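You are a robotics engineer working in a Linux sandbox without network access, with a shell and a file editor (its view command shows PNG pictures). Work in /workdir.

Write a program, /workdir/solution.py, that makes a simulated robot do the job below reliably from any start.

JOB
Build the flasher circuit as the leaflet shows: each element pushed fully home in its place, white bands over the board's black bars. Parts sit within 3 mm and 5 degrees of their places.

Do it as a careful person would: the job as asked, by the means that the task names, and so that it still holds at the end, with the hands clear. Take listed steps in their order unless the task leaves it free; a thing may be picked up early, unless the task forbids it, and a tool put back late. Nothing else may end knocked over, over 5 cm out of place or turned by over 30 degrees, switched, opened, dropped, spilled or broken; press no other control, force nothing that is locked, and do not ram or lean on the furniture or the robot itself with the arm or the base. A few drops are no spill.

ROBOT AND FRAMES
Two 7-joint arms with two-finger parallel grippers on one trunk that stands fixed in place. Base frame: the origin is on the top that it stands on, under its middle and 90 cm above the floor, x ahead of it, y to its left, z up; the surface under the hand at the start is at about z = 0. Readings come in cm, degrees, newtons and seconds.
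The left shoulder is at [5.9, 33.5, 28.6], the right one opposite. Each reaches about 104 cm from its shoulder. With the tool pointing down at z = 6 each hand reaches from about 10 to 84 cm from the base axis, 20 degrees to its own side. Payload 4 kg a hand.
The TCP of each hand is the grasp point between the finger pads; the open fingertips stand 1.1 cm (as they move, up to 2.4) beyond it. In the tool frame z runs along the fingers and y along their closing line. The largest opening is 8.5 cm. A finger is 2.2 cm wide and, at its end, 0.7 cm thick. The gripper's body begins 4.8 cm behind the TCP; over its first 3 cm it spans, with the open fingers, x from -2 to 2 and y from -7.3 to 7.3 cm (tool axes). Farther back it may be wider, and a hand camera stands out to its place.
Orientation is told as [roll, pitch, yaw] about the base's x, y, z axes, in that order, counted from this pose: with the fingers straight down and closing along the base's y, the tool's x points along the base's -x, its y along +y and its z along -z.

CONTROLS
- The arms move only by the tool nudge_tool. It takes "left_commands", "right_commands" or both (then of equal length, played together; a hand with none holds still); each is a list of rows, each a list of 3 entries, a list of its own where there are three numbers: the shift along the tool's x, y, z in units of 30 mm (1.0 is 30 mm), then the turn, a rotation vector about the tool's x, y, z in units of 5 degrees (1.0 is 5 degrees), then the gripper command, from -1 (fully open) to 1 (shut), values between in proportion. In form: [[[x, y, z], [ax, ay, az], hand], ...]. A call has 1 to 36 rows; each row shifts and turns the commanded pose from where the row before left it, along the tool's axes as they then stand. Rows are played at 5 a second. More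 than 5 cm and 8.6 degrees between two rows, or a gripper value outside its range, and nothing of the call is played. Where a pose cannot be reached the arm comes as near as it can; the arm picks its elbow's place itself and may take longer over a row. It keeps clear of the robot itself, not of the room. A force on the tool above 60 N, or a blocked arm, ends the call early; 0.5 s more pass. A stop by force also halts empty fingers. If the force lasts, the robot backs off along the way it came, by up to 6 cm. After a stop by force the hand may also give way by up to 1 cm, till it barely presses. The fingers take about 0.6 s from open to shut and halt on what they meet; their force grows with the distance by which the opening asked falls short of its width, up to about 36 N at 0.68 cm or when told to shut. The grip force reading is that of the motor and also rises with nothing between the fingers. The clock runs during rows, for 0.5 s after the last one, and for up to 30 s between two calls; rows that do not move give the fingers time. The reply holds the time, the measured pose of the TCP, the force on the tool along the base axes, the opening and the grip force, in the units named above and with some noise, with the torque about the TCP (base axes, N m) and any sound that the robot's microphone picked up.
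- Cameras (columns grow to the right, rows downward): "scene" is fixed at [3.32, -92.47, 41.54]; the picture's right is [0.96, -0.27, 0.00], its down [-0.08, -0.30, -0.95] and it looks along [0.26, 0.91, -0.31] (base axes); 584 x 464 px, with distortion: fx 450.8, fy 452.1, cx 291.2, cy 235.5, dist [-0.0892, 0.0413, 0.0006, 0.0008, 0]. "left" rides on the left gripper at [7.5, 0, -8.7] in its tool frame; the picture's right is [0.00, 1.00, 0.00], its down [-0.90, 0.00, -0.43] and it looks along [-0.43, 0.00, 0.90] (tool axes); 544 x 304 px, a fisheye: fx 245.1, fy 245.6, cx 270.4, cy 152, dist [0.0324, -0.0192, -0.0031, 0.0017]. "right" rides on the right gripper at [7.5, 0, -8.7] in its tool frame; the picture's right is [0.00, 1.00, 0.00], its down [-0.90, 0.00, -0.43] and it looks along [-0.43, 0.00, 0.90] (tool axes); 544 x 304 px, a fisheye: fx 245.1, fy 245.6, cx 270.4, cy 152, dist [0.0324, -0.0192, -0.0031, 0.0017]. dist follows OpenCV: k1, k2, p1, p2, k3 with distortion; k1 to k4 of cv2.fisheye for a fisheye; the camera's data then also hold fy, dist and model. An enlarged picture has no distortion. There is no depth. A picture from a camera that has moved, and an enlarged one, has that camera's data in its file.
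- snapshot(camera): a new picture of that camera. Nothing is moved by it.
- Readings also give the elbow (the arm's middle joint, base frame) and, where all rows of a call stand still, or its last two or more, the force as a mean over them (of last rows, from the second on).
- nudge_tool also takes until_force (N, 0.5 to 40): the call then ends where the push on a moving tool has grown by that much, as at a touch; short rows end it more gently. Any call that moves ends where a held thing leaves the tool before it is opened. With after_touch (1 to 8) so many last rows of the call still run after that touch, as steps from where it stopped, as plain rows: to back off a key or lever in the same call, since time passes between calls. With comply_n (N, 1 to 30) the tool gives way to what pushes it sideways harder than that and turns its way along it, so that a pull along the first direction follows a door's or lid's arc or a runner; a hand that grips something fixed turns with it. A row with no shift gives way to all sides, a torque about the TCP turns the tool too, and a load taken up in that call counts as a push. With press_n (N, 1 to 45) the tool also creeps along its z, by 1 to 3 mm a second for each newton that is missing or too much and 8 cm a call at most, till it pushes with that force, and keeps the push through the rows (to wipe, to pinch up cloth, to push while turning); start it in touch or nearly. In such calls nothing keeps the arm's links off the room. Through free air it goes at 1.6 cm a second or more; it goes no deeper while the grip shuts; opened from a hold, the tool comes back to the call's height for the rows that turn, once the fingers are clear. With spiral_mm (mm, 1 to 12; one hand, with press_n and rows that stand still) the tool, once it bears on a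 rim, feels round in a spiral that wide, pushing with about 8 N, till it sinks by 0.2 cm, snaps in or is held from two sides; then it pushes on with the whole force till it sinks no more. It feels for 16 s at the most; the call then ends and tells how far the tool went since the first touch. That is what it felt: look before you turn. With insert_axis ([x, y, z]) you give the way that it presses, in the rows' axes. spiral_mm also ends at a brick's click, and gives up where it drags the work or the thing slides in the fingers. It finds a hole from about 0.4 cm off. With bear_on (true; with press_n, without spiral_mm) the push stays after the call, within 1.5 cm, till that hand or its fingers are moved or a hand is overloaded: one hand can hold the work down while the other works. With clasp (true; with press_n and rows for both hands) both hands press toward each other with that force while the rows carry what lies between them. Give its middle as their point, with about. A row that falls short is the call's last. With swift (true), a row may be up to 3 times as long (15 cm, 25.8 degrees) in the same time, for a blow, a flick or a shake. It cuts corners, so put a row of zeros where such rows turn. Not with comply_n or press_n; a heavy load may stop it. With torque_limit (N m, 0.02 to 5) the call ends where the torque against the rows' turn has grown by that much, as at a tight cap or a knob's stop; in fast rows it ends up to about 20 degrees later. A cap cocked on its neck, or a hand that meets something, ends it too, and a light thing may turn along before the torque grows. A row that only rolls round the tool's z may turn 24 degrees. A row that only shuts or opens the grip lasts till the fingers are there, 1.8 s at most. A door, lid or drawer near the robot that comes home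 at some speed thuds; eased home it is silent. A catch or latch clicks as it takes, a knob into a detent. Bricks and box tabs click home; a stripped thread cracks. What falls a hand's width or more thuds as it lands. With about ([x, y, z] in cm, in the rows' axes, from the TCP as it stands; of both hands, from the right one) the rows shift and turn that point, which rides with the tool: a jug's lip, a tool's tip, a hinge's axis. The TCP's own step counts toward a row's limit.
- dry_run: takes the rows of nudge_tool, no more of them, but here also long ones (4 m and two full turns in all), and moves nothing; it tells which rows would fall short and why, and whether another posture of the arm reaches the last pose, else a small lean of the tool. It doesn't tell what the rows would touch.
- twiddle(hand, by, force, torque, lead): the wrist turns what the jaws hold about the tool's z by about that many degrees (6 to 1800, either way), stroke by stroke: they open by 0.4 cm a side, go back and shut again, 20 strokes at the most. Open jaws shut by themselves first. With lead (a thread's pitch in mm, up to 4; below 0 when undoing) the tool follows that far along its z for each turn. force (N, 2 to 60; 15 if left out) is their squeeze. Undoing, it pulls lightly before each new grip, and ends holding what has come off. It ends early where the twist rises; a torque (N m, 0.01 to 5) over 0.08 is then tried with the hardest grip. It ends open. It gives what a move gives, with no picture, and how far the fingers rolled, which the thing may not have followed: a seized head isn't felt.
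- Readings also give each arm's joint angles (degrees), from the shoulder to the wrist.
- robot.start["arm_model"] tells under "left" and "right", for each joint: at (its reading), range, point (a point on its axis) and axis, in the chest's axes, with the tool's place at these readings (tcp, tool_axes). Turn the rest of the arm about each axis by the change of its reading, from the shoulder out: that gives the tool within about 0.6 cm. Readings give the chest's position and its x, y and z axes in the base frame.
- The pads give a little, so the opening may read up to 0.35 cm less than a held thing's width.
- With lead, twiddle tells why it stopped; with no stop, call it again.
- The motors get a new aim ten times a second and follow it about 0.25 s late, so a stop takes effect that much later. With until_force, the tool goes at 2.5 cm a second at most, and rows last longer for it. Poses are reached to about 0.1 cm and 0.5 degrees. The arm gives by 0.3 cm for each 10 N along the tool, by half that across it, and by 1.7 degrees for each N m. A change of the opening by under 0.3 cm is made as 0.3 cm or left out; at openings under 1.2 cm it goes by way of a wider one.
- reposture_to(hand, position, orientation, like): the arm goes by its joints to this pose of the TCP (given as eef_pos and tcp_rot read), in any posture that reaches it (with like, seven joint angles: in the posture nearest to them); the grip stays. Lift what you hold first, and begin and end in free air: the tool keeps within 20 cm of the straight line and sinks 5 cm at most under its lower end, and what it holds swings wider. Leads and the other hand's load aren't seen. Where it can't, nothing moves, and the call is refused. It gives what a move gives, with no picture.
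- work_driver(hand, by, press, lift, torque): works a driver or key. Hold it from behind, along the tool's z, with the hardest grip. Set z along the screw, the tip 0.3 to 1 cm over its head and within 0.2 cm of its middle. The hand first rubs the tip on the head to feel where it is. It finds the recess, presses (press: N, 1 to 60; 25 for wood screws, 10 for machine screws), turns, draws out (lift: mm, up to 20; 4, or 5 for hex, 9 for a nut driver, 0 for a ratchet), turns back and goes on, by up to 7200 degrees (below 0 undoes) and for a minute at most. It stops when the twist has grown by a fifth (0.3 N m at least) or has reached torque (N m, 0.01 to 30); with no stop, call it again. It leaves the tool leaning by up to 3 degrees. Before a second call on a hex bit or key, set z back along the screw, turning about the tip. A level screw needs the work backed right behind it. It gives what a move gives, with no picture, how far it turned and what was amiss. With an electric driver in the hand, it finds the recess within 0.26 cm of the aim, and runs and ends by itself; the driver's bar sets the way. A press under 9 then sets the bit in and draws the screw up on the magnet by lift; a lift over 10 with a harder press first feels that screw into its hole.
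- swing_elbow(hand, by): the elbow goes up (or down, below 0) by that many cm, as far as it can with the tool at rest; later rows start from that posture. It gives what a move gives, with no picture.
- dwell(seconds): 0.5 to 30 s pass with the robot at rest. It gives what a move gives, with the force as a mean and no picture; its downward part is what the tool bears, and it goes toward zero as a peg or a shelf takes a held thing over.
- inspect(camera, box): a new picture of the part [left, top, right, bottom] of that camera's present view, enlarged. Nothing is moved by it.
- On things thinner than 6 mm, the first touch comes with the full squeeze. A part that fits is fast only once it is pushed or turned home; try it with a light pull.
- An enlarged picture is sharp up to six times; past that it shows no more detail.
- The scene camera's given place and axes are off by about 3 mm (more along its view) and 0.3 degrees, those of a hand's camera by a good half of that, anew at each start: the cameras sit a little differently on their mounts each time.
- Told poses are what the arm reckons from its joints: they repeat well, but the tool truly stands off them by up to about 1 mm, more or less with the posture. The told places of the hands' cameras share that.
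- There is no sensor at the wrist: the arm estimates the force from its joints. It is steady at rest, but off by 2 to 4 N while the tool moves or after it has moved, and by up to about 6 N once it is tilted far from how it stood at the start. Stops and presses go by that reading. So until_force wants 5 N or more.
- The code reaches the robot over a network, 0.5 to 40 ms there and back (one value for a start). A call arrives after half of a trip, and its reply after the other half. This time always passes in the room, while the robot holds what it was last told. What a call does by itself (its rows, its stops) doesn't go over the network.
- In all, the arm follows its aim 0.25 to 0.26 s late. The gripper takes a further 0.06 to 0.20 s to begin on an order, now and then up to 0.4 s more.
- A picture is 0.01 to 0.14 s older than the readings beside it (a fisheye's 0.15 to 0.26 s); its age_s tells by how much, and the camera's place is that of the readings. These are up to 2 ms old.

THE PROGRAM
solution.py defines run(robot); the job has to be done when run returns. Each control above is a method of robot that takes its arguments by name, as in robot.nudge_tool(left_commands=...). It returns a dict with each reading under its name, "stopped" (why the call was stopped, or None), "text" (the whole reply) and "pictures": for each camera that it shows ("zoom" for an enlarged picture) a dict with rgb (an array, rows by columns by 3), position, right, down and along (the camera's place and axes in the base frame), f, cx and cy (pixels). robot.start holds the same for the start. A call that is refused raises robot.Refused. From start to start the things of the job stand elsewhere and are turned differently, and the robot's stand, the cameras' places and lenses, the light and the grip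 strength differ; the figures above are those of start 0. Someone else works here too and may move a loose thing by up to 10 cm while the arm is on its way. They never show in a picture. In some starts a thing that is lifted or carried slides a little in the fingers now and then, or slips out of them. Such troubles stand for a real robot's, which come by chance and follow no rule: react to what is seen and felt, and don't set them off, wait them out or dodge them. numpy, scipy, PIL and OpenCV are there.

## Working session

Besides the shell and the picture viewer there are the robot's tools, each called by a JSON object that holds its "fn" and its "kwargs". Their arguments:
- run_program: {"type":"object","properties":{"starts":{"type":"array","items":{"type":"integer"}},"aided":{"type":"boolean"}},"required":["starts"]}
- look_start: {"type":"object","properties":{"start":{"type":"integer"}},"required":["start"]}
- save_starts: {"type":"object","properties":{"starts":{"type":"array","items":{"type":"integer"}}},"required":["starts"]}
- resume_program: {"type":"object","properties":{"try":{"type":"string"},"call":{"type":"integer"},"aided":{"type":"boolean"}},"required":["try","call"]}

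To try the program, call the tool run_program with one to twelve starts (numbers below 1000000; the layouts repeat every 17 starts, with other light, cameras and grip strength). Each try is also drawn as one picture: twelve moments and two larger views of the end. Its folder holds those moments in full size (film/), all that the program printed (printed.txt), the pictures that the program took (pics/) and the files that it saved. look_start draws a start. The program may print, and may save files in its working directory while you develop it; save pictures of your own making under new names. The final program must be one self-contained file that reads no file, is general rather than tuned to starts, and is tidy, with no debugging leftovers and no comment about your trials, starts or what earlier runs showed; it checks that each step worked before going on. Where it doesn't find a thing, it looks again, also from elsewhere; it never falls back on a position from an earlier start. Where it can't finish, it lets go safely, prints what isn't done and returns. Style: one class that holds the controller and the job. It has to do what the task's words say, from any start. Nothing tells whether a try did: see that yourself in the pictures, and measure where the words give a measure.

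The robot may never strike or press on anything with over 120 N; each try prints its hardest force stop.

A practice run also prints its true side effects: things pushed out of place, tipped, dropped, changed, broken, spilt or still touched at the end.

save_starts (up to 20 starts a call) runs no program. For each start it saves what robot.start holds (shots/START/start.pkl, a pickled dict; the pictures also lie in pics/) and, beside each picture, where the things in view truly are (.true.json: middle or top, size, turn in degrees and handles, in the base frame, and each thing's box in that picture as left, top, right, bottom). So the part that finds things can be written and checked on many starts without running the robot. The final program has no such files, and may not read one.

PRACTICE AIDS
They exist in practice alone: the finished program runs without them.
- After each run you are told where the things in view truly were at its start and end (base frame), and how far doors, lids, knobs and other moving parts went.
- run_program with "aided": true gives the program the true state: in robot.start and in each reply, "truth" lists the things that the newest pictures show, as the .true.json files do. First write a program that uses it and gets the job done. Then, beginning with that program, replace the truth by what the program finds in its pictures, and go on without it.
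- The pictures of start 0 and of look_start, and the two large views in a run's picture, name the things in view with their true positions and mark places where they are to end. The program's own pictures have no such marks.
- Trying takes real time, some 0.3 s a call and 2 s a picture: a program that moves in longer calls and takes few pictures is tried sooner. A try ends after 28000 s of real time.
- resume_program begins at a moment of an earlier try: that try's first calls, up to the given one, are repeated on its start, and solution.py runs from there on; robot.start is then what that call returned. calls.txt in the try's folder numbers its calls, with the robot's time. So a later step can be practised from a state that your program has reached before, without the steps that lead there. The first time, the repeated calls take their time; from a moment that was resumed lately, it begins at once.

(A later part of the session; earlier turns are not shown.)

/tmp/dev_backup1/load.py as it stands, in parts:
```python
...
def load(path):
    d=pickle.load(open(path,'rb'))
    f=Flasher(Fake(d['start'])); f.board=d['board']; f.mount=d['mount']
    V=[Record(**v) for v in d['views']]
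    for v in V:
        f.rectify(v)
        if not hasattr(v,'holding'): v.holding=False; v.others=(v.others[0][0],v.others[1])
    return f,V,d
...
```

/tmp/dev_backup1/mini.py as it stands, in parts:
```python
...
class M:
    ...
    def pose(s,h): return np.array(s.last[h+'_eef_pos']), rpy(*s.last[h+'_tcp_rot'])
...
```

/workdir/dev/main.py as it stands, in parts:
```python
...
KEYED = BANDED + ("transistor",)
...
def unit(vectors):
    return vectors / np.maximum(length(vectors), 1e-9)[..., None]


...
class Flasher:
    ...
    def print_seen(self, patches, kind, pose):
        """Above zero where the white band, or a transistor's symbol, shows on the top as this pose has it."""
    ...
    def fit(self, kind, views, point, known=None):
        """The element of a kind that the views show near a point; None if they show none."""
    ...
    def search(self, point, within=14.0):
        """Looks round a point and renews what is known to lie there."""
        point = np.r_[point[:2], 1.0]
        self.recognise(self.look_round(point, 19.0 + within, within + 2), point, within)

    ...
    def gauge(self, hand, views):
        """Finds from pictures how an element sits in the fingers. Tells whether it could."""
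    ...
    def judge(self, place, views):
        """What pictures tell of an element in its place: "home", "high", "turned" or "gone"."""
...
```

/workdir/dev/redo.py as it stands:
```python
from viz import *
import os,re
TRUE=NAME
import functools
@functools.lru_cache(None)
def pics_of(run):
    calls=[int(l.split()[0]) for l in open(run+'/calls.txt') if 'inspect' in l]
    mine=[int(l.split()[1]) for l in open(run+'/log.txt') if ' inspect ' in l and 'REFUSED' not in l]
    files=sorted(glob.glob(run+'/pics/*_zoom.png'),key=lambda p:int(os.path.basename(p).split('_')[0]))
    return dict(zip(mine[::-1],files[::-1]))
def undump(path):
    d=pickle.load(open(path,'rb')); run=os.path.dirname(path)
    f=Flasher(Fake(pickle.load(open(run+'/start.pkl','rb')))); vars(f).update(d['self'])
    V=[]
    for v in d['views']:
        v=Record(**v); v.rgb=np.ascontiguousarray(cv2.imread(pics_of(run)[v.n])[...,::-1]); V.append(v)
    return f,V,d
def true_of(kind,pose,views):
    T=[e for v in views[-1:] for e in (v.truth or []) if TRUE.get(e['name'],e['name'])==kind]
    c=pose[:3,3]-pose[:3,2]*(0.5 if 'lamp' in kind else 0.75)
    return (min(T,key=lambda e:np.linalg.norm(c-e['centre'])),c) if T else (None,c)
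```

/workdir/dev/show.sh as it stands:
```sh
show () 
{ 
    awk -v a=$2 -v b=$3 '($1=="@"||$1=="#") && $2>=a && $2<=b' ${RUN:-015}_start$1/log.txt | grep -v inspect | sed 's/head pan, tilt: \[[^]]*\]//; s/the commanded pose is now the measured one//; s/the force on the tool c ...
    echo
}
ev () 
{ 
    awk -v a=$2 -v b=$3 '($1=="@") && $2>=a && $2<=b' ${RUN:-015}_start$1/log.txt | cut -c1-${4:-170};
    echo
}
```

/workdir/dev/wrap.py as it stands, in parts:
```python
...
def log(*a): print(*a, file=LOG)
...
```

```bash
cd /workdir/dev; cat > t24.py <<'E'
import glob,re,sys,numpy as np
R=[]
num=r'(-?[\d.]+)'
for p in sorted(glob.glob('../runs/'+sys.argv[1]+'/log.txt')):
    L=open(p).read().split('\n'); kind=None
    for i,l in enumerate(L):
        if ' FILL ' in l: kind=' '.join(l.split()[5:-2])
        if ' feel_in True' in l:
            h=float(l.split()[-1]); sp='spiral' in l
            def P(l):
                m=re.search(r't'+num+r' \[([^\]]*)\] \[([^\]]*)\] F \[([^\]]*)\]',l)
                return (float(m[1]),)+tuple(np.array(eval(m[k])) for k in (2,3,4)) if m else None
            a,b=P(L[i-2]),P(L[i-1]); nx=[P(x) for x in L[i+1:i+5] if P(x)]
            if not sp: a=b
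            home=b[1][2]-h
            k=[j for j,x in enumerate(L[i+1:i+6]) if 'gap' in x]
            z=[n[1][2]-home for n in nx]; 
            R.append((p.split('/')[2][4:],L[i].split()[1],kind,sp,a[1][2]-home,b[0]-a[0],h,np.hypot(*(b[1]-a[1])[:2]),(b[2][2]-a[2][2]+180)%360-180,np.hypot(*b[3][:2]),'snap' in L[i+1],z[0],nx[0][3][2],z[1],nx[1][3][2]))
A=np.array([r[3:] for r in R],float)
print(len(A))
for lo,hi in ((0,.6),(.6,.9),(.9,1.0),(1.0,1.1),(1.1,1.2),(1.2,1.3),(1.3,1.4),(1.4,1.5),(1.5,3)):
    m=(A[:,1]>=lo)&(A[:,1]<hi)
    if m.any(): print(lo,hi,m.sum(),'dur',np.percentile(A[m,2],[10,50,90]).round(1),'h',np.percentile(A[m,3],[10,50,90]).round(2),'lat',np.percentile(A[m,4],[50,90]).round(2),'yaw',np.percentile(abs(A[m,5]),[50,90]).round(1),'F',np.percentile(A[m,6],[50,90]).round(1),'nosnap',(A[m,7]==0).sum())
print('after push z',np.percentile(A[:,8],[0,5,50,95,100]).round(2),'F',np.percentile(A[:,9],[0,5,25,50,75,95,100]).round(1),'rise',np.percentile(A[:,10]-A[:,8],[0,5,50,90,95,100]).round(2))
for r in R:
    if not r[10] or r[13]-r[11]>0.2: print(r[:3],np.round(np.array(r[3:],float),2))
E
python t24.py '01[345]_*' | cut -c1-190
```

```text
364
0.6 0.9 54 dur [0. 0. 0.] h [0.73 0.84 0.89] lat [0. 0.] yaw [0. 0.] F [2. 4.] nosnap 1
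0.9 1.0 144 dur [ 2.4 16.7 16.9] h [0.32 0.43 0.56] lat [0.08 0.2 ] yaw [0.5 2.1] F [1.9 9.6] nosnap 13
1.0 1.1 69 dur [ 3.6 16.7 17.1] h [0.32 0.48 0.56] lat [0.09 0.19] yaw [0.9 2.2] F [2.4 9.9] nosnap 7
1.1 1.2 13 dur [ 3.   4.2 17.1] h [0.35 0.48 0.58] lat [0.06 0.1 ] yaw [0.6 1.6] F [1.4 3.9] nosnap 0
1.2 1.3 19 dur [ 2.7  3.3 12.3] h [0.3  0.49 0.53] lat [0.07 0.12] yaw [0.3 1.2] F [1.6 3. ] nosnap 2
1.3 1.4 38 dur [ 2.8  3.6 12.6] h [0.44 0.55 0.61] lat [0.1  0.14] yaw [0.4 1.1] F [1.5 2.5] nosnap 1
1.4 1.5 15 dur [2.7 3.6 5.4] h [0.56 0.59 0.66] lat [0.12 0.17] yaw [0.3 0.6] F [1.4 2.1] nosnap 0
1.5 3 12 dur [ 3.4  4.9 15.9] h [0.64 0.72 0.98] lat [0.24 0.41] yaw [0.3 1.1] F [1.2 2.5] nosnap 0
after push z [-1.08 -0.77 -0.03  0.15  0.8 ] F [-8.7 -1.1  0.4  1.4  2.5 39.3 44.8] rise [-0.13 -0.04 -0.01  0.01  0.03  0.4 ]
('start35', '454', 'blue resistor') [ 1.    1.02 18.2   0.04  0.12  0.    0.36  0.    0.06 -1.1   0.05 -2.1 ]
('start42', '764', 'link') [ 1.    0.94 12.7   0.09  0.04  1.2   3.33  0.   -0.04  1.7  -0.06  1.4 ]
('start43', '165', 'transistor') [ 1.    1.1  17.1   0.57  0.22  1.5   7.22  0.   -0.27 43.4  -0.27  9.5 ]
('start46', '581', 'blue resistor') [ 1.    0.91 17.   -0.04  0.07 -0.8   1.5   0.   -0.04  2.2  -0.04  1.4 ]
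('start46', '770', 'link') [ 1.    0.94  9.9  -0.    0.07  0.3   1.66  0.    0.01  0.5   0.01  0.1 ]
('start47', '749', 'link') [ 1.    0.95 12.3   0.09  0.11 -0.3   2.2   0.    0.   -0.1   0.   -1.4 ]
('start38', '406', 'blue resistor') [1.   1.01 9.7  0.15 0.21 0.   1.36 0.   0.05 0.9  0.08 1.2 ]
('start38', '487', 'green lamp') [ 1.    1.37 17.3   0.46  0.13 -2.6   6.1   1.    0.14  1.9   0.47 -0.3 ]
('start38', '705', 'link') [ 1.    0.99 11.1   0.1   0.03 -0.6   1.71  0.   -0.21  1.   -0.21 -0.7 ]
('start38', '852', 'fuse') [ 1.    1.03 16.7   0.53  0.11 -2.1  13.8   0.    0.63  3.6   0.52  0.9 ]
('start51', '119', 'transistor') [ 1.    0.92 16.7   0.41  0.3   1.8   7.67  0.    0.2  -4.7   0.21 -0.1 ]
('start51', '205', 'capacitor') [ 1.    0.96 17.4   0.63  0.07 -2.3   2.73  0.    0.8   2.9   0.79 -1.1 ]
('start52', '182', 'transistor') [ 1.    1.   16.9   0.41  0.18  1.6  14.83  0.    0.4   2.1   0.38  1.  ]
('start52', '689', 'link') [ 1.    0.97 12.3   0.12  0.09 -0.2   1.14  0.    0.05  1.8   0.04  0.7 ]
('start52', '866', 'fuse') [ 1.    1.01 16.7   0.53  0.05 -2.2   5.49  0.    0.65  4.2   0.65  0.2 ]
('start56', '115', 'transistor') [ 0.    0.66  0.    0.66  0.    0.    2.1   0.   -0.22  0.3  -0.24 -0.9 ]
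('start56', '808', 'diode') [ 1.    0.97 16.8   0.49  0.07  2.1   0.32  0.    0.59  2.5   0.48  0.6 ]
('start57', '115', 'transistor') [ 1.    0.93 16.7   0.43  0.19  1.5  16.76  0.    0.45  2.5   0.32  0.1 ]
('start58', '388', 'yellow resistor') [ 1.    1.31 10.7  -0.89  0.03 -0.1   1.94  0.   -0.9  24.   -0.9   2.  ]
('start58', '452', 'blue resistor') [1.00e+00 1.28e+00 1.11e+01 1.10e-01 2.10e-01 1.00e-01 2.06e+00 0.00e+00
 2.00e-02 2.10e+00 1.00e-02 4.00e-01]
('start59', '306', 'yellow resistor') [ 1.    0.95 16.7   0.43  0.06 -2.2   7.15  0.    0.18 -2.6   0.37 -1.1 ]
('start60', '621', 'green lamp') [ 1.    1.3  17.    0.13  0.07  1.6   1.4   0.    0.03  0.2   0.03  0.2 ]
('start63', '158', 'capacitor') [ 1.    1.05 16.7   0.53  0.12  2.    6.17  1.    0.   -0.9   0.4  -0.3 ]
('start63', '667', 'link') [ 1.00e+00  9.60e-01  1.29e+01  0.00e+00  4.00e-02  0.00e+00  1.92e+00
  0.00e+00  0.00e+00 -9.00e-01 -1.00e-02 -1.60e+00]
('start64', '259', 'capacitor') [ 1.    1.   16.9   0.47  0.07 -1.9   7.4   1.    0.14 -4.7   0.44 -1.9 ]
('start64', '835', 'link') [ 1.    0.92 16.1   0.09  0.04 -2.    0.22  0.   -0.05  1.1  -0.07  0.4 ]
('start65', '454', 'blue resistor') [ 1.00e+00  1.03e+00  1.65e+01  1.00e-02  9.00e-02 -4.00e-01  1.20e+00
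  0.00e+00  1.00e-02  1.10e+00  0.00e+00  6.00e-01]
```

```bash
cd /workdir; cat dev/p2_board.py; cd runs; . ../dev/show.sh; show 58 380 394 330
```

```text
    # ---- pictures ----

    def picture(self, hand, target=None, radius=4.0, box=None):
        """An enlarged picture from a hand's camera, of a box of its view or of a ball about a point."""
        lens = self.robot.start["pictures"][hand]
        rows, columns = lens["rgb"].shape[:2]
        if box is None:
            x, y, z = carry(inverse(self.camera_of(self.tool(hand))), target[None])[0]
            middle = np.array([lens["cx"], lens["cy"]]) + lens["f"] * np.arctan2(np.hypot(x, y), z) * unit(np.array([x, y]))
            half = np.clip(lens["f"] * np.arctan(radius / np.sqrt(x * x + y * y + z * z)), 45, 140)
            middle = np.clip(middle, half, (columns - half, rows - half))
            box = [*(middle - half), *(middle + half)]
        shot = self.robot.inspect(camera=hand, box=[int(round(edge)) for edge in box])["pictures"]["zoom"]
        axes = Rotation.from_matrix(np.column_stack([shot["right"], shot["down"], shot["along"]])).as_matrix()
        middles, radii = self.spheres(OTHER[hand], self.joints(OTHER[hand]))
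        count = 12 if self.held[OTHER[hand]] is not None else len(radii)
        view = Record(hand=hand, rgb=shot["rgb"], told=pose_of(axes, shot["position"]), told_f=shot["f"],
                      middle=np.array([shot["cx"], shot["cy"]]), tool=self.tool(hand), gap=self.gap(hand),
                      holding=self.held[hand] is not None, others=(middles[0, :count], radii[:count]), maps={})
        self.rectify(view)
        return view

    def rectify(self, view, mount=None):
        """Corrects a view by what is known of how its camera really sits."""
        mount = self.mount[view.hand] if mount is None else mount
        view.pose, view.f = view.told @ twist(mount[:6]), view.told_f * (1 + mount[6])
        view.eye = view.pose[:3, 3]

    @staticmethod
    def camera_of(tool):
        lean = turn(y=-CAMERA_LEAN) @ turn(z=np.pi / 2)
        return tool @ shift(*CAMERA_AT) @ lean

    @staticmethod
    def tool_for(eye, target, heading, row=0.25):
        """The tool pose that puts the camera at eye and the target a little above the middle of its picture."""
        sight = unit(np.asarray(target, float) - eye)
        across = unit(np.cross(sight, [np.cos(heading), np.sin(heading), 0.0]))
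        frame = pose_of(np.column_stack([np.cross(across, sight), across, sight]), eye)
        return frame @ turn(y=CAMERA_LEAN - row) @ shift(*-CAMERA_AT)

    @staticmethod
    def project(view, points):
        local = (points - view.eye) @ view.pose[:3, :3]
        return view.middle + view.f * local[..., :2] / np.maximum(local[..., 2:], 0.1)

    @staticmethod
    def ground(view, pixels, height):
        """Where the rays through pixels meet a level plane."""
        rays = np.concatenate([(pixels - view.middle) / view.f, np.ones(pixels.shape[:-1] + (1,))], -1)
        rays = rays @ view.pose[:3, :3].T
        return view.eye + rays * (height - view.eye[2]) / np.minimum(rays[..., 2:], -1e-3)

    def blot(self, view, image, corners):
        """Paints out what a convex thing covers in a picture."""
        if ((corners - view.eye) @ view.pose[:3, 2]).min() > 0.5:
            outline = np.clip(self.project(view, corners), -4000, 4000).round().astype(np.int32)
            cv2.fillConvexPoly(image, cv2.convexHull(outline), 0)

    def free_of_robot(self, view):
        """The part of a picture that shows neither the other arm nor, unless they hold something, the fingers."""
        if "free" not in view.maps:
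            free = np.pad(np.ones(np.subtract(view.rgb.shape[:2], 4), np.uint8), 2)
            for pose, half in [] if view.holding else self.hand_boxes(view.gap)[:-3]:
                self.blot(view, free, carry(view.tool @ pose, corners_of(half + 0.04)))
            for middle, radius in zip(*view.others):
                self.blot(view, free, middle + 1.1 * radius * unit(corners_of(np.ones(3))))
            for pose, half in self.robot_boxes():
                for height in np.arange(2 - half[2], min(half[2], 40 - half[2]), 4.0):
                    self.blot(view, free, carry(pose @ shift(z=height), corners_of(np.r_[half[:2], 2.0])))
            view.maps["free"] = free
        return view.maps["free"]

    def in_sight(self, view, points, border=3):
        """Whether points lie in a picture and are not behind the robot."""
        pixels = self.project(view, points)
        inside = ((pixels > border) & (pixels < np.array(view.rgb.shape[1::-1]) - 1 - border)).all(-1)
        return inside & (sample(self.free_of_robot(view), pixels) > 0)

    @staticmethod
    def grey(view):
        if "grey" not in view.maps:
            view.maps["grey"] = cv2.GaussianBlur(view.rgb.astype(np.float32).mean(2), (0, 0), 0.7)
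        return view.maps["grey"]

    # ---- the board ----

    def sockets(self, place):
        return carry(place.frame, np.pad(PINS[place.kind], ((0, 0), (0, 1))))

    def marks(self):
        """The round black marks that are not covered by an element, in the board's frame."""
        empty = [self.sockets(place) for place in self.places if place.part is None]
        return np.vstack(empty + [np.pad(JUNCTIONS, ((0, 0), (0, 1)))])

    def spot_board(self, view):
        """The board's pose from the pattern of its sockets, anywhere in a picture; None if it isn't there."""
        grey = np.log(self.grey(view) + 5)
        size = SOCKET_RADIUS * view.f / (view.eye[2] - BOARD[2])
        spots = cv2.GaussianBlur(grey, (0, 0), 1.4 * size) - cv2.GaussianBlur(grey, (0, 0), 0.6 * size)
        rows, columns = np.nonzero((spots == cv2.dilate(spots, np.ones((7, 7)))) & (spots > 0.2))
        strongest = np.argsort(-spots[rows, columns])[:300]
        found = self.ground(view, np.stack([columns, rows], 1)[strongest].astype(float), BOARD[2])
        found, marks = found[:, 0] + 1j * found[:, 1], self.marks() @ (1, 1j, 0)
        first, second = np.nonzero(np.abs(np.abs(found[:, None] - found) - 1.9) < 0.2)
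        best, board = min(14, len(marks) * 0.55), None
        for a, b in zip(*np.nonzero(np.triu(np.abs(np.abs(marks[:, None] - marks) - 1.9) < 0.01))):
            for i, j in zip(first, second):
                spin = (found[j] - found[i]) / (marks[b] - marks[a])
                spin /= abs(spin)
                offset = found[i] - spin * marks[a]
                for tolerance in (0.7, 0.35):
                    apart = np.abs((spin * marks + offset)[:, None] - found)
                    close = apart.min(1) < tolerance
                    if close.sum() <= best:
                        break
                    model, seen = marks[close], found[apart.argmin(1)[close]]
                    spin = np.vdot(model - model.mean(), seen - seen.mean())
                    spin /= abs(spin)
                    offset = seen.mean() - spin * model.mean()
                else:
                    best, board = close.sum(), shift(offset.real, offset.imag, BOARD[2]) @ turn(z=np.angle(spin))
        return board

    def centre_marks(self, view, board, marks, search=0.55):
        """Those marks that show whole near where they are expected, and the pixels of their middles."""
        grey, covers = self.grey(view), self.bodies()
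        if self.held[view.hand] is not None:
            covers.append((view.tool @ self.held[view.hand].in_hand, HALF[self.held[view.hand].kind]))
        angles = np.linspace(0, 2 * np.pi, 24, endpoint=False)
        rays, radii = np.stack([np.cos(angles), np.sin(angles), 0 * angles], 1), np.linspace(0.05, 0.42, 38)
        grid = np.mgrid[-search:search:15j, -search:search:15j, 0:1].reshape(3, -1).T
        points = carry(board, marks)
        shown = self.in_sight(view, points, 8) & ~hidden_by(covers, view.eye, points)
        kept, pixels = [], []
        for mark, point in zip(marks[shown], points[shown]):
            inner, outer = (np.log(5 + sample(grey, self.project(view, point + grid[:, None] + radius * rays)))
                            for radius in (0.12, 0.42))
            point = point + grid[(np.quantile(outer, 0.3, axis=1) - inner.mean(1)).argmax()]
            for _ in range(3):
                profiles = sample(grey, self.project(view, point + rays[:, None] * radii[:, None]))
                dark, light = np.median(profiles[:, :4]), np.median(profiles[:, -12:])
                lit = np.clip((profiles - dark) / max(light - dark, 1.0) * 3 - 1, 0, 1)
                rim = radii[-1] - np.maximum.accumulate(lit, 1).sum(1) * 0.01
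                good = np.abs(rim - SOCKET_RADIUS) < 0.12
                for tolerance in (0.05, 0.025):
                    basis = np.c_[rays[:, :2], np.ones(len(rays))]
                    circle = np.linalg.lstsq(basis[good], rim[good], rcond=None)[0]
                    good = np.abs(basis @ circle - rim) < tolerance
                point = point + (circle[0], circle[1], 0)
            if good.sum() >= 15 and abs(circle[2] - SOCKET_RADIUS) < 0.05 and light > 1.8 * dark:
                kept.append(mark)
                pixels.append(self.project(view, point))
        return np.reshape(kept, (-1, 3)), np.reshape(pixels, (-1, 2))

    def calibrate(self, views):
        """Finds the board and how both cameras really sit, from views of its sockets."""
        seen = [(view, *self.centre_marks(view, self.board, self.marks(), 0.7)) for view in views]
        seen = [entry for entry in seen if len(entry[1]) >= 8]
        mount_spread = np.array([0.2, 0.2, 0.3, 0.004, 0.004, 0.004, 0.003])
        arm_spread = np.array([0.04, 0.04, 0.04, 0.0007, 0.0007, 0.0007])

        def unpack(values):
            board = self.board @ shift(values[0], values[1]) @ turn(z=values[2] / 20)
            return board, dict(zip(HANDS, values[3:17].reshape(2, 7) * mount_spread))

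        def misfit(values):
            board, mounts = unpack(values)
            errors = [values[3:]]
            for (view, marks, pixels), slack in zip(seen, values[17:].reshape(-1, 6)):
                self.rectify(view, mounts[view.hand] + np.r_[slack * arm_spread, 0])
                error = (self.project(view, carry(board, marks)) - pixels).ravel() / 0.3
                errors.append(error / (1 + error ** 2 / 4) ** 0.25)
            return np.concatenate(errors)

        self.board, self.mount = unpack(least_squares(misfit, np.zeros(17 + 6 * len(seen)), max_nfev=30).x)
        for view in views:
            self.rectify(view)
            view.maps.clear()

    def look(self, hand, eye, target, boxes=None, radius=5.0, headings=None):
        """Pictures of a target from a camera place, with the hand turned whichever way is easiest."""
        eye, options = np.asarray(eye, float), []
        for heading in np.arange(8) * np.pi / 4 if headings is None else headings:
            goal = self.tool_for(eye, target, heading)
            postures = self.postures(hand, goal, count=10)
            if len(postures):
                options.append((self.strain(hand, postures[:1])[0], goal, postures))
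        for _, goal, postures in sorted(options, key=lambda option: option[0])[:2]:
            if self.travel(hand, goal, postures=postures):
                if boxes is None:
                    return [self.picture(hand, np.asarray(target, float), radius)]
                return [self.picture(hand, box=box) for box in boxes]
        return []

    def find_board(self, hand):
        """Looks for the board from above, further and further afield."""
        for x, y in ((33, 0), (33, 15), (33, -15), (22, 0), (44, 0), (33, 30), (33, -30)):
            for view in self.look(hand, (x, y, 46), (x, y, 0), radius=20, headings=(0, np.pi)):
                board = self.spot_board(view)
                if board is not None:
                    self.board = board
                    return view
        return None

    def follow_board(self, hand):
        """Looks whether the board has been moved, and if so moves what is known of it and of its elements."""
        before = self.board
        view = self.find_board(hand)
        after, self.board = self.board, before
        if view is not None:
            old, new = (len(self.centre_marks(view, board, self.marks(), 0.3)[0]) for board in (before, after))
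            if new >= old + 4 and angle_of(inverse(before) @ after) < 1:
                self.board = after
                for part in self.parts:
                    part.pose = after @ inverse(before) @ part.pose if part.seated else part.pose
  # 380 nud r 18  t689.0 [44.04, -43.53, 42.06] [0.0, 0.2, 179.9] F [0.5, -0.2, -0.7] gap 5.19 [-5 11 14 74 -3 96 18] 
@ 380 t689 hand_over True
  # 381 nud l 27  t695.0 [38.92, -19.69, 12.21] [-0.2, -0.2, -0.1] F [0.9, 1.0, -0.1] gap 1.71 [ 60  51   4  61  -4  68 124] 
@ 382 t695 gauge True 1 m 0.89 top 0.47 turn 1.00 moved [-0.09 -0.03 -0.04] [ 0.  -0.1 -0. ] err [-0.02 -0.03  0.06] tilt 0/1
@ 382 t695 socket [ 0.05 -0.06 -0.  ]
  # 383 nud l 2  t695.9 [36.9, -19.71, 10.43] [-0.2, -0.2, -0.1] F [0.6, 1.0, 0.5] gap 1.71 [ 61  51   4  65  -4  64 123] 
  # 384 nud l 6 {'until_force': 8.0} t697.6 [36.93, -19.68, 8.15] [-0.2, -0.2, -0.1] F [1.0, 0.0, 0.9] gap 1.71 [ 61  52   4  66  -3  61 123] 
  # 385 nud l 2  t698.6 [36.65, -19.71, 7.94] [-0.2, -0.2, -0.1] F [1.9, -0.8, 0.1] gap 1.71 [ 62  52   4  67  -3  61 122] 
  # 386 nud l 2  t699.5 [36.74, -19.66, 7.96] [0.1, 0.2, -0.1] F [1.9, -0.9, 0.9] gap 1.71 [ 61  53   4  66  -3  62 123] 
  # 387 nud l 8 {'until_force': 8.0} t701.5 [36.69, -19.69, 7.06] [0.0, 0.3, -0.1] F [0.3, -0.4, 0.1] gap 1.71 [ 62  53   5  67  -4  60 123] stopped in row 8 (left hand): the force on the tool changed by as much as was asked; the commanded pose now lies on the row's line, as far along as the tool got
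  # 388 nud l 4 {'press_n': 12, 'spiral_mm': 4} t712.2 [36.66, -19.68, 4.86] [-0.1, -0.4, -0.2] F [1.1, -1.6, 2.3] gap 1.68 [ 62  55   4  68  -3  57 122] the left tool went since the first touch: [-0.07, 0.02, -0.1] | stopped in row 4 (left hand): it sank and bears again, or is held from two sides; 
@ 388 t712 feel_in True spiral h -0.89
  # 389 nud l 6 {'until_force': 35.7} t713.9 [36.67, -19.68, 4.85] [-0.1, -0.3, -0.2] F [-3.7, 7.2, 24.0] gap 1.68 [ 61  55   3  68  -3  57 122] 
  # 390 nud l 2  t714.8 [36.66, -19.68, 4.85] [-0.1, -0.4, -0.2] F [1.2, -1.6, 2.0] gap 1.68 [ 61  55   3  68  -3  57 122] 
  # 391 nud l 1  t716.2 [36.66, -19.68, 4.85] [-0.1, -0.4, -0.2] F [1.1, -0.8, 1.5] gap 2.31 [ 61  55   3  68  -3  57 122] 
  # 392 nud l 4  t717.5 [36.67, -19.66, 8.37] [-0.2, -0.4, -0.2] F [0.0, 0.8, -2.3] gap 2.31 [ 61  52   3  67  -2  61 122] 
  # 393 nud l 1  t718.6 [36.67, -19.66, 8.35] [-0.2, -0.4, -0.2] F [0.1, 0.8, -2.1] gap 6.03 [ 61  52   3  67  -2  61 122] 
  # 394 nud l 3  t719.7 [36.68, -19.68, 12.92] [-0.2, -0.5, -0.2] F [1.0, 0.6, -0.5] gap 6.03 [ 62  49   4  64  -3  67 122] 
@ 394 t720 plug_in True False
```

```bash
cd /workdir/runs; grep -l "leant\|hardest" 015_*/* 2>/dev/null | head; grep -h "travel failed" 015_*/log.txt | grep -v None | cut -c1-200; grep -A3 "@.* dragged" 015_*/log.txt | grep -c recognise; for s in 015_*; do awk '/ drag \[/{d=$0} / dragplan /{p=$0} /recognise/{r=$0} / dragged /{print FILENAME; print "  " d; print "  " p; print "  " substr(r,1,200); print "  " $0}' $s/log.txt; done | head -70 | cut -c1-190
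```

```text
@ 311 t590 travel failed left [ 33.93 -13.68  11.98] stopped in row 8 (left hand): the held thing left the tool; the commanded pose is now the measured one
@ 805 t1478 travel failed left [32.    1.21 14.3 ] stopped (left hand): the held thing left the tool; the commanded pose is now the measured one
0
015_start38/log.txt
  @ 195 t334 drag [30.36 10.36  2.  ]
  @ 195 t334 dragplan right [-8.  0.  0.] [ 0.  0. -1.] [0.5  0.87 0.  ]
  @ 212 t370 recognise [26.36 10.36  1.  ] 16 capacitor [30.3 10.3  2.1] m1.07 err [ 0.03 -0.08  0.26] tilt 102/106 | link [17.4 12.   0.8] m0.80 err [ 0.03 -0.1  -0.05] tilt 90/90
  @ 212 t370 dragged True
015_start38/log.txt
  @ 502 t888 drag [ 17.87 -11.65   0.85]
  @ 502 t888 dragplan left [0. 8. 0.] [ 0.  0. -1.] [0.5  0.87 0.  ]
  @ 519 t925 recognise [17.87 -7.65  1.  ] 16 red lamp [17.8 -6.3  0.8] m0.91 err [ 0.13  0.11 -0.05] tilt 90/90 | link [ 12.1 -10.7   0.8] m0.80 err [ 0.03  0.1  -0.05] tilt 90/90
  @ 519 t925 dragged True
015_start38/log.txt
  @ 760 t1364 drag [ 21.64 -30.15   0.85]
  @ 760 t1364 dragplan left [-5.5   9.53  0.  ] [ 0.  0. -1.] [-1.  0.  0.]
  @ 778 t1404 recognise [ 18.89 -25.39   1.  ] 16 diode [ 16.7 -22.2   0.8] m0.95 err [ 0.13 -0.01 -0.05] tilt 90/90
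  @ 778 t1404 dragged True
015_start51/log.txt
  @ 268 t505 drag [15.99 21.22  0.85]
  @ 268 t505 dragplan right [ 1.5 -2.6  0. ] [-0.15 -0.26 -0.96] [-0.87  0.5   0.  ]
  @ 285 t545 recognise [16.74 19.92  1.  ] 16 capacitor [17.3 18.9  0.8] m1.00 err [ 0.06 -0.21 -0.05] tilt 90/90 | link [10.1 15.   0.8] m0.81 err [-0.05 -0.16 -0.05] tilt 90/90
  @ 285 t545 dragged True
015_start52/log.txt
  @ 599 t1086 drag [ 19.88 -21.56   0.85]
  @ 599 t1086 dragplan left [-2.85 10.63  0.  ] [ 0.  0. -1.] [0. 1. 0.]
  @ 617 t1126 recognise [ 18.46 -16.25   1.  ] 16 diode [ 10.7 -22.6   0.8] m0.89 err [-0.1  -0.14 -0.05] tilt 90/90 | link [ 17.6 -12.6   0.8] m0.77 err [-0.11 -0.19 -0.05] tilt 90/90
  @ 617 t1126 dragged True
015_start52/log.txt
  @ 773 t1422 drag [ 10.78 -22.61   0.85]
  @ 773 t1422 dragplan left [5.5  9.53 0.  ] [-0.15 -0.26 -0.96] [ 0.87 -0.5   0.  ]
  @ 792 t1459 recognise [ 13.53 -17.85   1.  ] 16 diode [ 14.9 -15.8   0.8] m0.98 err [ 0.06 -0.16 -0.05] tilt 90/90
  @ 792 t1459 dragged True
015_start57/log.txt
  @ 494 t979 drag [16.17 25.9   0.85]
  @ 494 t979 dragplan right [ 1.42 -5.31  0.  ] [ 0.26  0.45 -0.85] [-0.43 -0.74 -0.52]
  @ 515 t1028 recognise [16.89 23.24  1.  ] 16 blue resistor [17.6 21.1  0.8] m0.94 err [-0.1  -0.02 -0.05] tilt 90/90
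  @ 515 t1028 dragged True
015_start57/log.txt
  @ 716 t1380 drag [14.57 -0.18  0.85]
  @ 716 t1380 dragplan right [3. 0. 0.] [ 0.  0. -1.] [ 0.87 -0.5   0.  ]
  @ 733 t1407 recognise [16.07 -0.18  1.  ] 16 diode [11.2  6.6  0.8] m0.93 err [-0.03 -0.01 -0.05] tilt 90/90 | link [17.4 -0.1  0.8] m0.79 err [ 0.01 -0.01 -0.05] tilt 90/90
  @ 733 t1407 dragged True
015_start58/log.txt
  @ 175 t298 drag [ 17.52 -32.61   0.85]
  @ 175 t298 dragplan left [ 0. 11.  0.] [-0.45 -0.26 -0.85] [ 0.5  -0.87  0.  ]
  @ 194 t338 recognise [ 17.52 -27.11   1.  ] 16 capacitor [ 17.2 -26.5   0.8] m0.92 err [-0.14 -0.02 -0.05] tilt 90/90
  @ 194 t338 dragged True
015_start58/log.txt
  @ 336 t604 drag [19.36  7.77  0.85]
  @ 336 t604 dragplan right [-2.85 10.63  0.  ] [-0.15 -0.26 -0.96] [ 0.48  0.83 -0.3 ]
  @ 355 t645 recognise [17.94 13.08  1.  ] 16 red lamp [12.4  9.7  0.8] m0.89 err [ 0.13 -0.14 -0.05] tilt 90/90 | yellow resistor [16.8 17.   0.8] m0.84 err [-0.01 -0.13 -0.05] tilt 90/90
  @ 355 t645 dragged True
015_start59/log.txt
  @ 188 t324 drag [48.24 10.64  0.85]
  @ 188 t324 dragplan left [0.78 2.9  0.  ] [ 0.  0. -1.] [ 1. -0.  0.]
  @ 205 t351 recognise [48.63 12.09  1.  ] 16 red lamp [48.6 22.2  0.8] m0.87 err [-0.01 -0.16 -0.05] tilt 90/90 | capacitor [49.  13.4  0.8] m0.81 err [-0.09 -0.08 -0.05] tilt 90/90
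  @ 205 t351 dragged True
015_start59/log.txt
  @ 257 t444 drag [54.07 47.21  0.85]
  @ 257 t444 dragplan left [-5.31  1.42  0.  ] [-0.3   0.   -0.96] [-0. -1.  0.]
  @ 273 t469 recognise [51.42 47.92  1.  ] 16 blue resistor [52.8 39.8  0.8] m0.96 err [-0.13 -0.07 -0.05] tilt 90/90 | yellow resistor [49.8 48.4  0.8] m0.91 err [-0.11 -0.14 -0.05] tilt 90
  @ 273 t469 dragged True
015_start59/log.txt
  @ 561 t1010 drag [20.87 34.05  0.95]
  @ 561 t1010 dragplan right [ -2.85 -10.63   0.  ] [-0.15  0.26 -0.96] [0.87 0.5  0.  ]
  @ 579 t1049 recognise [19.45 28.73  1.  ] 16 fuse [15.1 36.   0.8] m0.93 err [-0.2  -0.11 -0.05] tilt 90/90 | link [19.  27.1  0.8] m0.83 err [-0.07 -0.18 -0.05] tilt 90/90
  @ 579 t1049 dragged True
015_start59/log.txt
  @ 625 t1132 drag [13.7  11.57  0.85]
  @ 625 t1132 dragplan right [ 2.9  -0.78  0.  ] [ 0.  0. -1.] [-1.  0.  0.]
  @ 644 t1170 recognise [15.15 11.18  1.  ] 16 link [16.3 10.9  0.8] m0.81 err [-0.06 -0.15 -0.05] tilt 90/90
  @ 644 t1170 dragged True
```

```bash
cd /workdir/dev; cat t23.py; cat t14.py; cat load.py; cat mk.sh build.sh
```

```text
from redo import *
import sys,time
for path in sys.argv[1:]:
    f,V,d=undump(path); p=f.parts[d['part']]; p=f.identify(p.kind,V,p.pose[:3,3],p)
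    if p is None: print(path,None); continue
    e,c=true_of(p.kind,p.pose,V); print(path[-22:],p.kind,'m%.2f'%p.merit,(c-e['centre']).round(2),'tilt %.0f/%d'%(np.degrees(np.arccos(p.pose[2,2])),e['tilt']),'top %.2f'%p.top_sure)
from redo import *
import sys
for path in sorted(glob.glob(sys.argv[1])):
    f,V,d=undump(path); pl=f.places[d['place']]; p=pl.part
    if p.kind not in sys.argv[2:] and len(sys.argv)>2: continue
    print(path[-17:],p.kind,len(V),f.judge(pl,V),'m %.2f h %.2f'%(p.merit,p.height))
import sys; sys.path.insert(0,'/workdir/dev')
import pickle,numpy as np,cv2,time
from main import *
np.set_printoptions(precision=2,suppress=True,linewidth=200)
class Fake:
    class Refused(Exception): pass
    def __init__(s,start): s.start=start
def load(path):
    d=pickle.load(open(path,'rb'))
    f=Flasher(Fake(d['start'])); f.board=d['board']; f.mount=d['mount']
    V=[Record(**v) for v in d['views']]
    for v in V:
        f.rectify(v)
        if not hasattr(v,'holding'): v.holding=False; v.others=(v.others[0][0],v.others[1])
    return f,V,d
def save(name,rgb): cv2.imwrite('/workdir/pics/'+name+'.png',np.ascontiguousarray(rgb[...,::-1]))
import glob
SETS=sorted(glob.glob('/workdir/runs/01[12]_start*/views.pkl'),key=lambda p:int(p.split('start')[1].split('/')[0]))
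NAME={'plug-in transistor':'transistor','plug-in capacitor':'capacitor','red lamp module':'red lamp','green lamp module':'green lamp','bridging plug':'link','plug-in fuse':'fuse','plug-in diode':'diode','plug-in switch':'switch','yellow resistor':'yellow resistor','blue resistor':'blue resistor'}
def num(p): return int(p.split('start')[1].split('/')[0])
#!/bin/bash
# usage: [DROPS=0.15] [LIMIT=2600] mk.sh [resume.pkl]
cd /workdir/dev; ./build.sh; (echo "import os; os.environ['OMP_NUM_THREADS']=os.environ['OPENBLAS_NUM_THREADS']='1'"; cat main.py wrap.py; echo "RESUME = '$1'; DROPS = ${DROPS:-0}; DRAGS = ${DRAGS:-0}; LIMIT = ${LIMIT:-2400}") > ../solution.py; python3 -m py_compile ../solution.py && python3 -m pyflakes ../solution.py 2>/dev/null | head
#!/bin/bash
cd /workdir/dev; cat p[0-9]_*.py | grep -v '^#GLOBALS' > main.py
```

```bash
cd /workdir/dev; cat > t25.py <<'E'
from redo import *
import sys,collections
R=collections.defaultdict(list)
for path in sorted(glob.glob('../runs/01[45]_*/%s_*.pkl'%sys.argv[1])):
    d=pickle.load(open(path,'rb')); s=d['self']
    p=s['parts'][d['part']] if 'part' in d else s['places'][d['place']].part if 'place' in d else s['held'][d['hand']]
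    if p.kind not in KEYED or (p.kind!='transistor' and hash(path)%3): continue
    try: f,V,d=undump(path)
    except Exception as e: continue
    got=[]
    o=f.orient
    def orient(patches,part,pose,covers):
        r=o(patches,part,pose,covers)
        w=sum(max(unit(q.eye-r[:3,3])@r[:3,2]-0.25,0) for q in patches)
        got.append((f.print_seen(patches,part.kind,r),w,r,part.top_sure)); return r
    f.orient=orient
    if 'part' in d: q=f.fit(p.kind,V,p.pose[:3,3],f.parts[d['part']])
    elif 'place' in d: f.judge(f.places[d['place']],V)
    else: f.gauge(d['hand'],V)
    if not got: continue
    pr,w,r,top=got[-1]
    if w>0.3:
        R[p.kind].append(pr)
        if pr<0.55: print(path[8:],p.kind,'print %.2f w %.2f top %.2f'%(pr,w,top),r[2,2].round(2))
for k,v in R.items(): print(k,len(v),np.percentile(v,[0,5,25,50,100]).round(2))
E
(OMP_NUM_THREADS=1 python t25.py refresh > /tmp/r1.txt 2>&1 & OMP_NUM_THREADS=1 python t25.py judge >/tmp/r2.txt 2>&1; OMP_NUM_THREADS=1 python t25.py gauge > /tmp/r3.txt 2>&1; wait); tail -n 25 /tmp/r[123].txt
```

```text
==> /tmp/r1.txt <==
015_start56/refresh_0096.pkl transistor print 0.10 w 1.43 top 0.09 1.0
015_start56/refresh_0140.pkl transistor print 0.02 w 1.28 top 0.48 1.0
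015_start63/refresh_0209.pkl capacitor print 0.01 w 0.34 top 0.10 0.0
transistor 51 [0.02 0.67 0.83 0.88 0.92]
capacitor 3 [0.01 0.08 0.36 0.71 0.72]
diode 2 [0.73 0.73 0.76 0.79 0.85]

==> /tmp/r2.txt <==
015_start56/judge_0121.pkl transistor print 0.04 w 0.67 top 0.20 1.0
015_start56/judge_0814.pkl diode print 0.54 w 0.67 top 0.64 1.0
transistor 56 [0.04 0.61 0.67 0.84 0.93]
capacitor 15 [0.86 0.86 0.86 0.87 0.87]
diode 8 [0.54 0.55 0.61 0.86 0.86]
red lamp 5 [0.83 0.83 0.84 0.87 0.87]
green lamp 7 [0.78 0.78 0.79 0.86 0.87]

==> /tmp/r3.txt <==
014_start34/gauge_0855.pkl green lamp print 0.45 w 0.67 top 0.88 0.69
014_start39/gauge_0144.pkl capacitor print 0.39 w 0.68 top 0.63 0.73
014_start42/gauge_0114.pkl transistor print 0.17 w 0.68 top 0.81 0.76
014_start42/gauge_0123.pkl transistor print 0.43 w 0.55 top 0.59 1.0
014_start42/gauge_0125.pkl transistor print 0.47 w 0.55 top 0.72 1.0
014_start43/gauge_0748.pkl green lamp print 0.44 w 1.00 top 0.61 0.69
014_start47/gauge_0155.pkl capacitor print 0.37 w 0.68 top 0.76 0.71
014_start49/gauge_0084.pkl transistor print 0.04 w 0.56 top 0.55 1.0
014_start49/gauge_0116.pkl transistor print 0.50 w 1.14 top 0.68 0.84
014_start49/gauge_0125.pkl transistor print 0.27 w 0.58 top 0.60 1.0
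015_start56/gauge_0104.pkl transistor print 0.15 w 0.56 top 0.28 1.0
015_start56/gauge_0106.pkl transistor print 0.15 w 0.56 top 0.27 1.0
015_start56/gauge_0108.pkl transistor print 0.17 w 0.56 top 0.27 1.0
015_start56/gauge_0110.pkl transistor print 0.14 w 0.56 top 0.26 1.0
015_start57/gauge_0231.pkl capacitor print 0.18 w 0.55 top 0.62 1.0
015_start66/gauge_0545.pkl red lamp print 0.42 w 0.97 top 0.72 0.67
transistor 63 [0.04 0.16 0.76 0.79 0.86]
green lamp 16 [0.44 0.45 0.78 0.82 0.89]
diode 11 [0.76 0.79 0.83 0.83 0.9 ]
capacitor 34 [0.18 0.38 0.8  0.83 0.89]
red lamp 25 [0.42 0.63 0.83 0.83 0.9 ]
```

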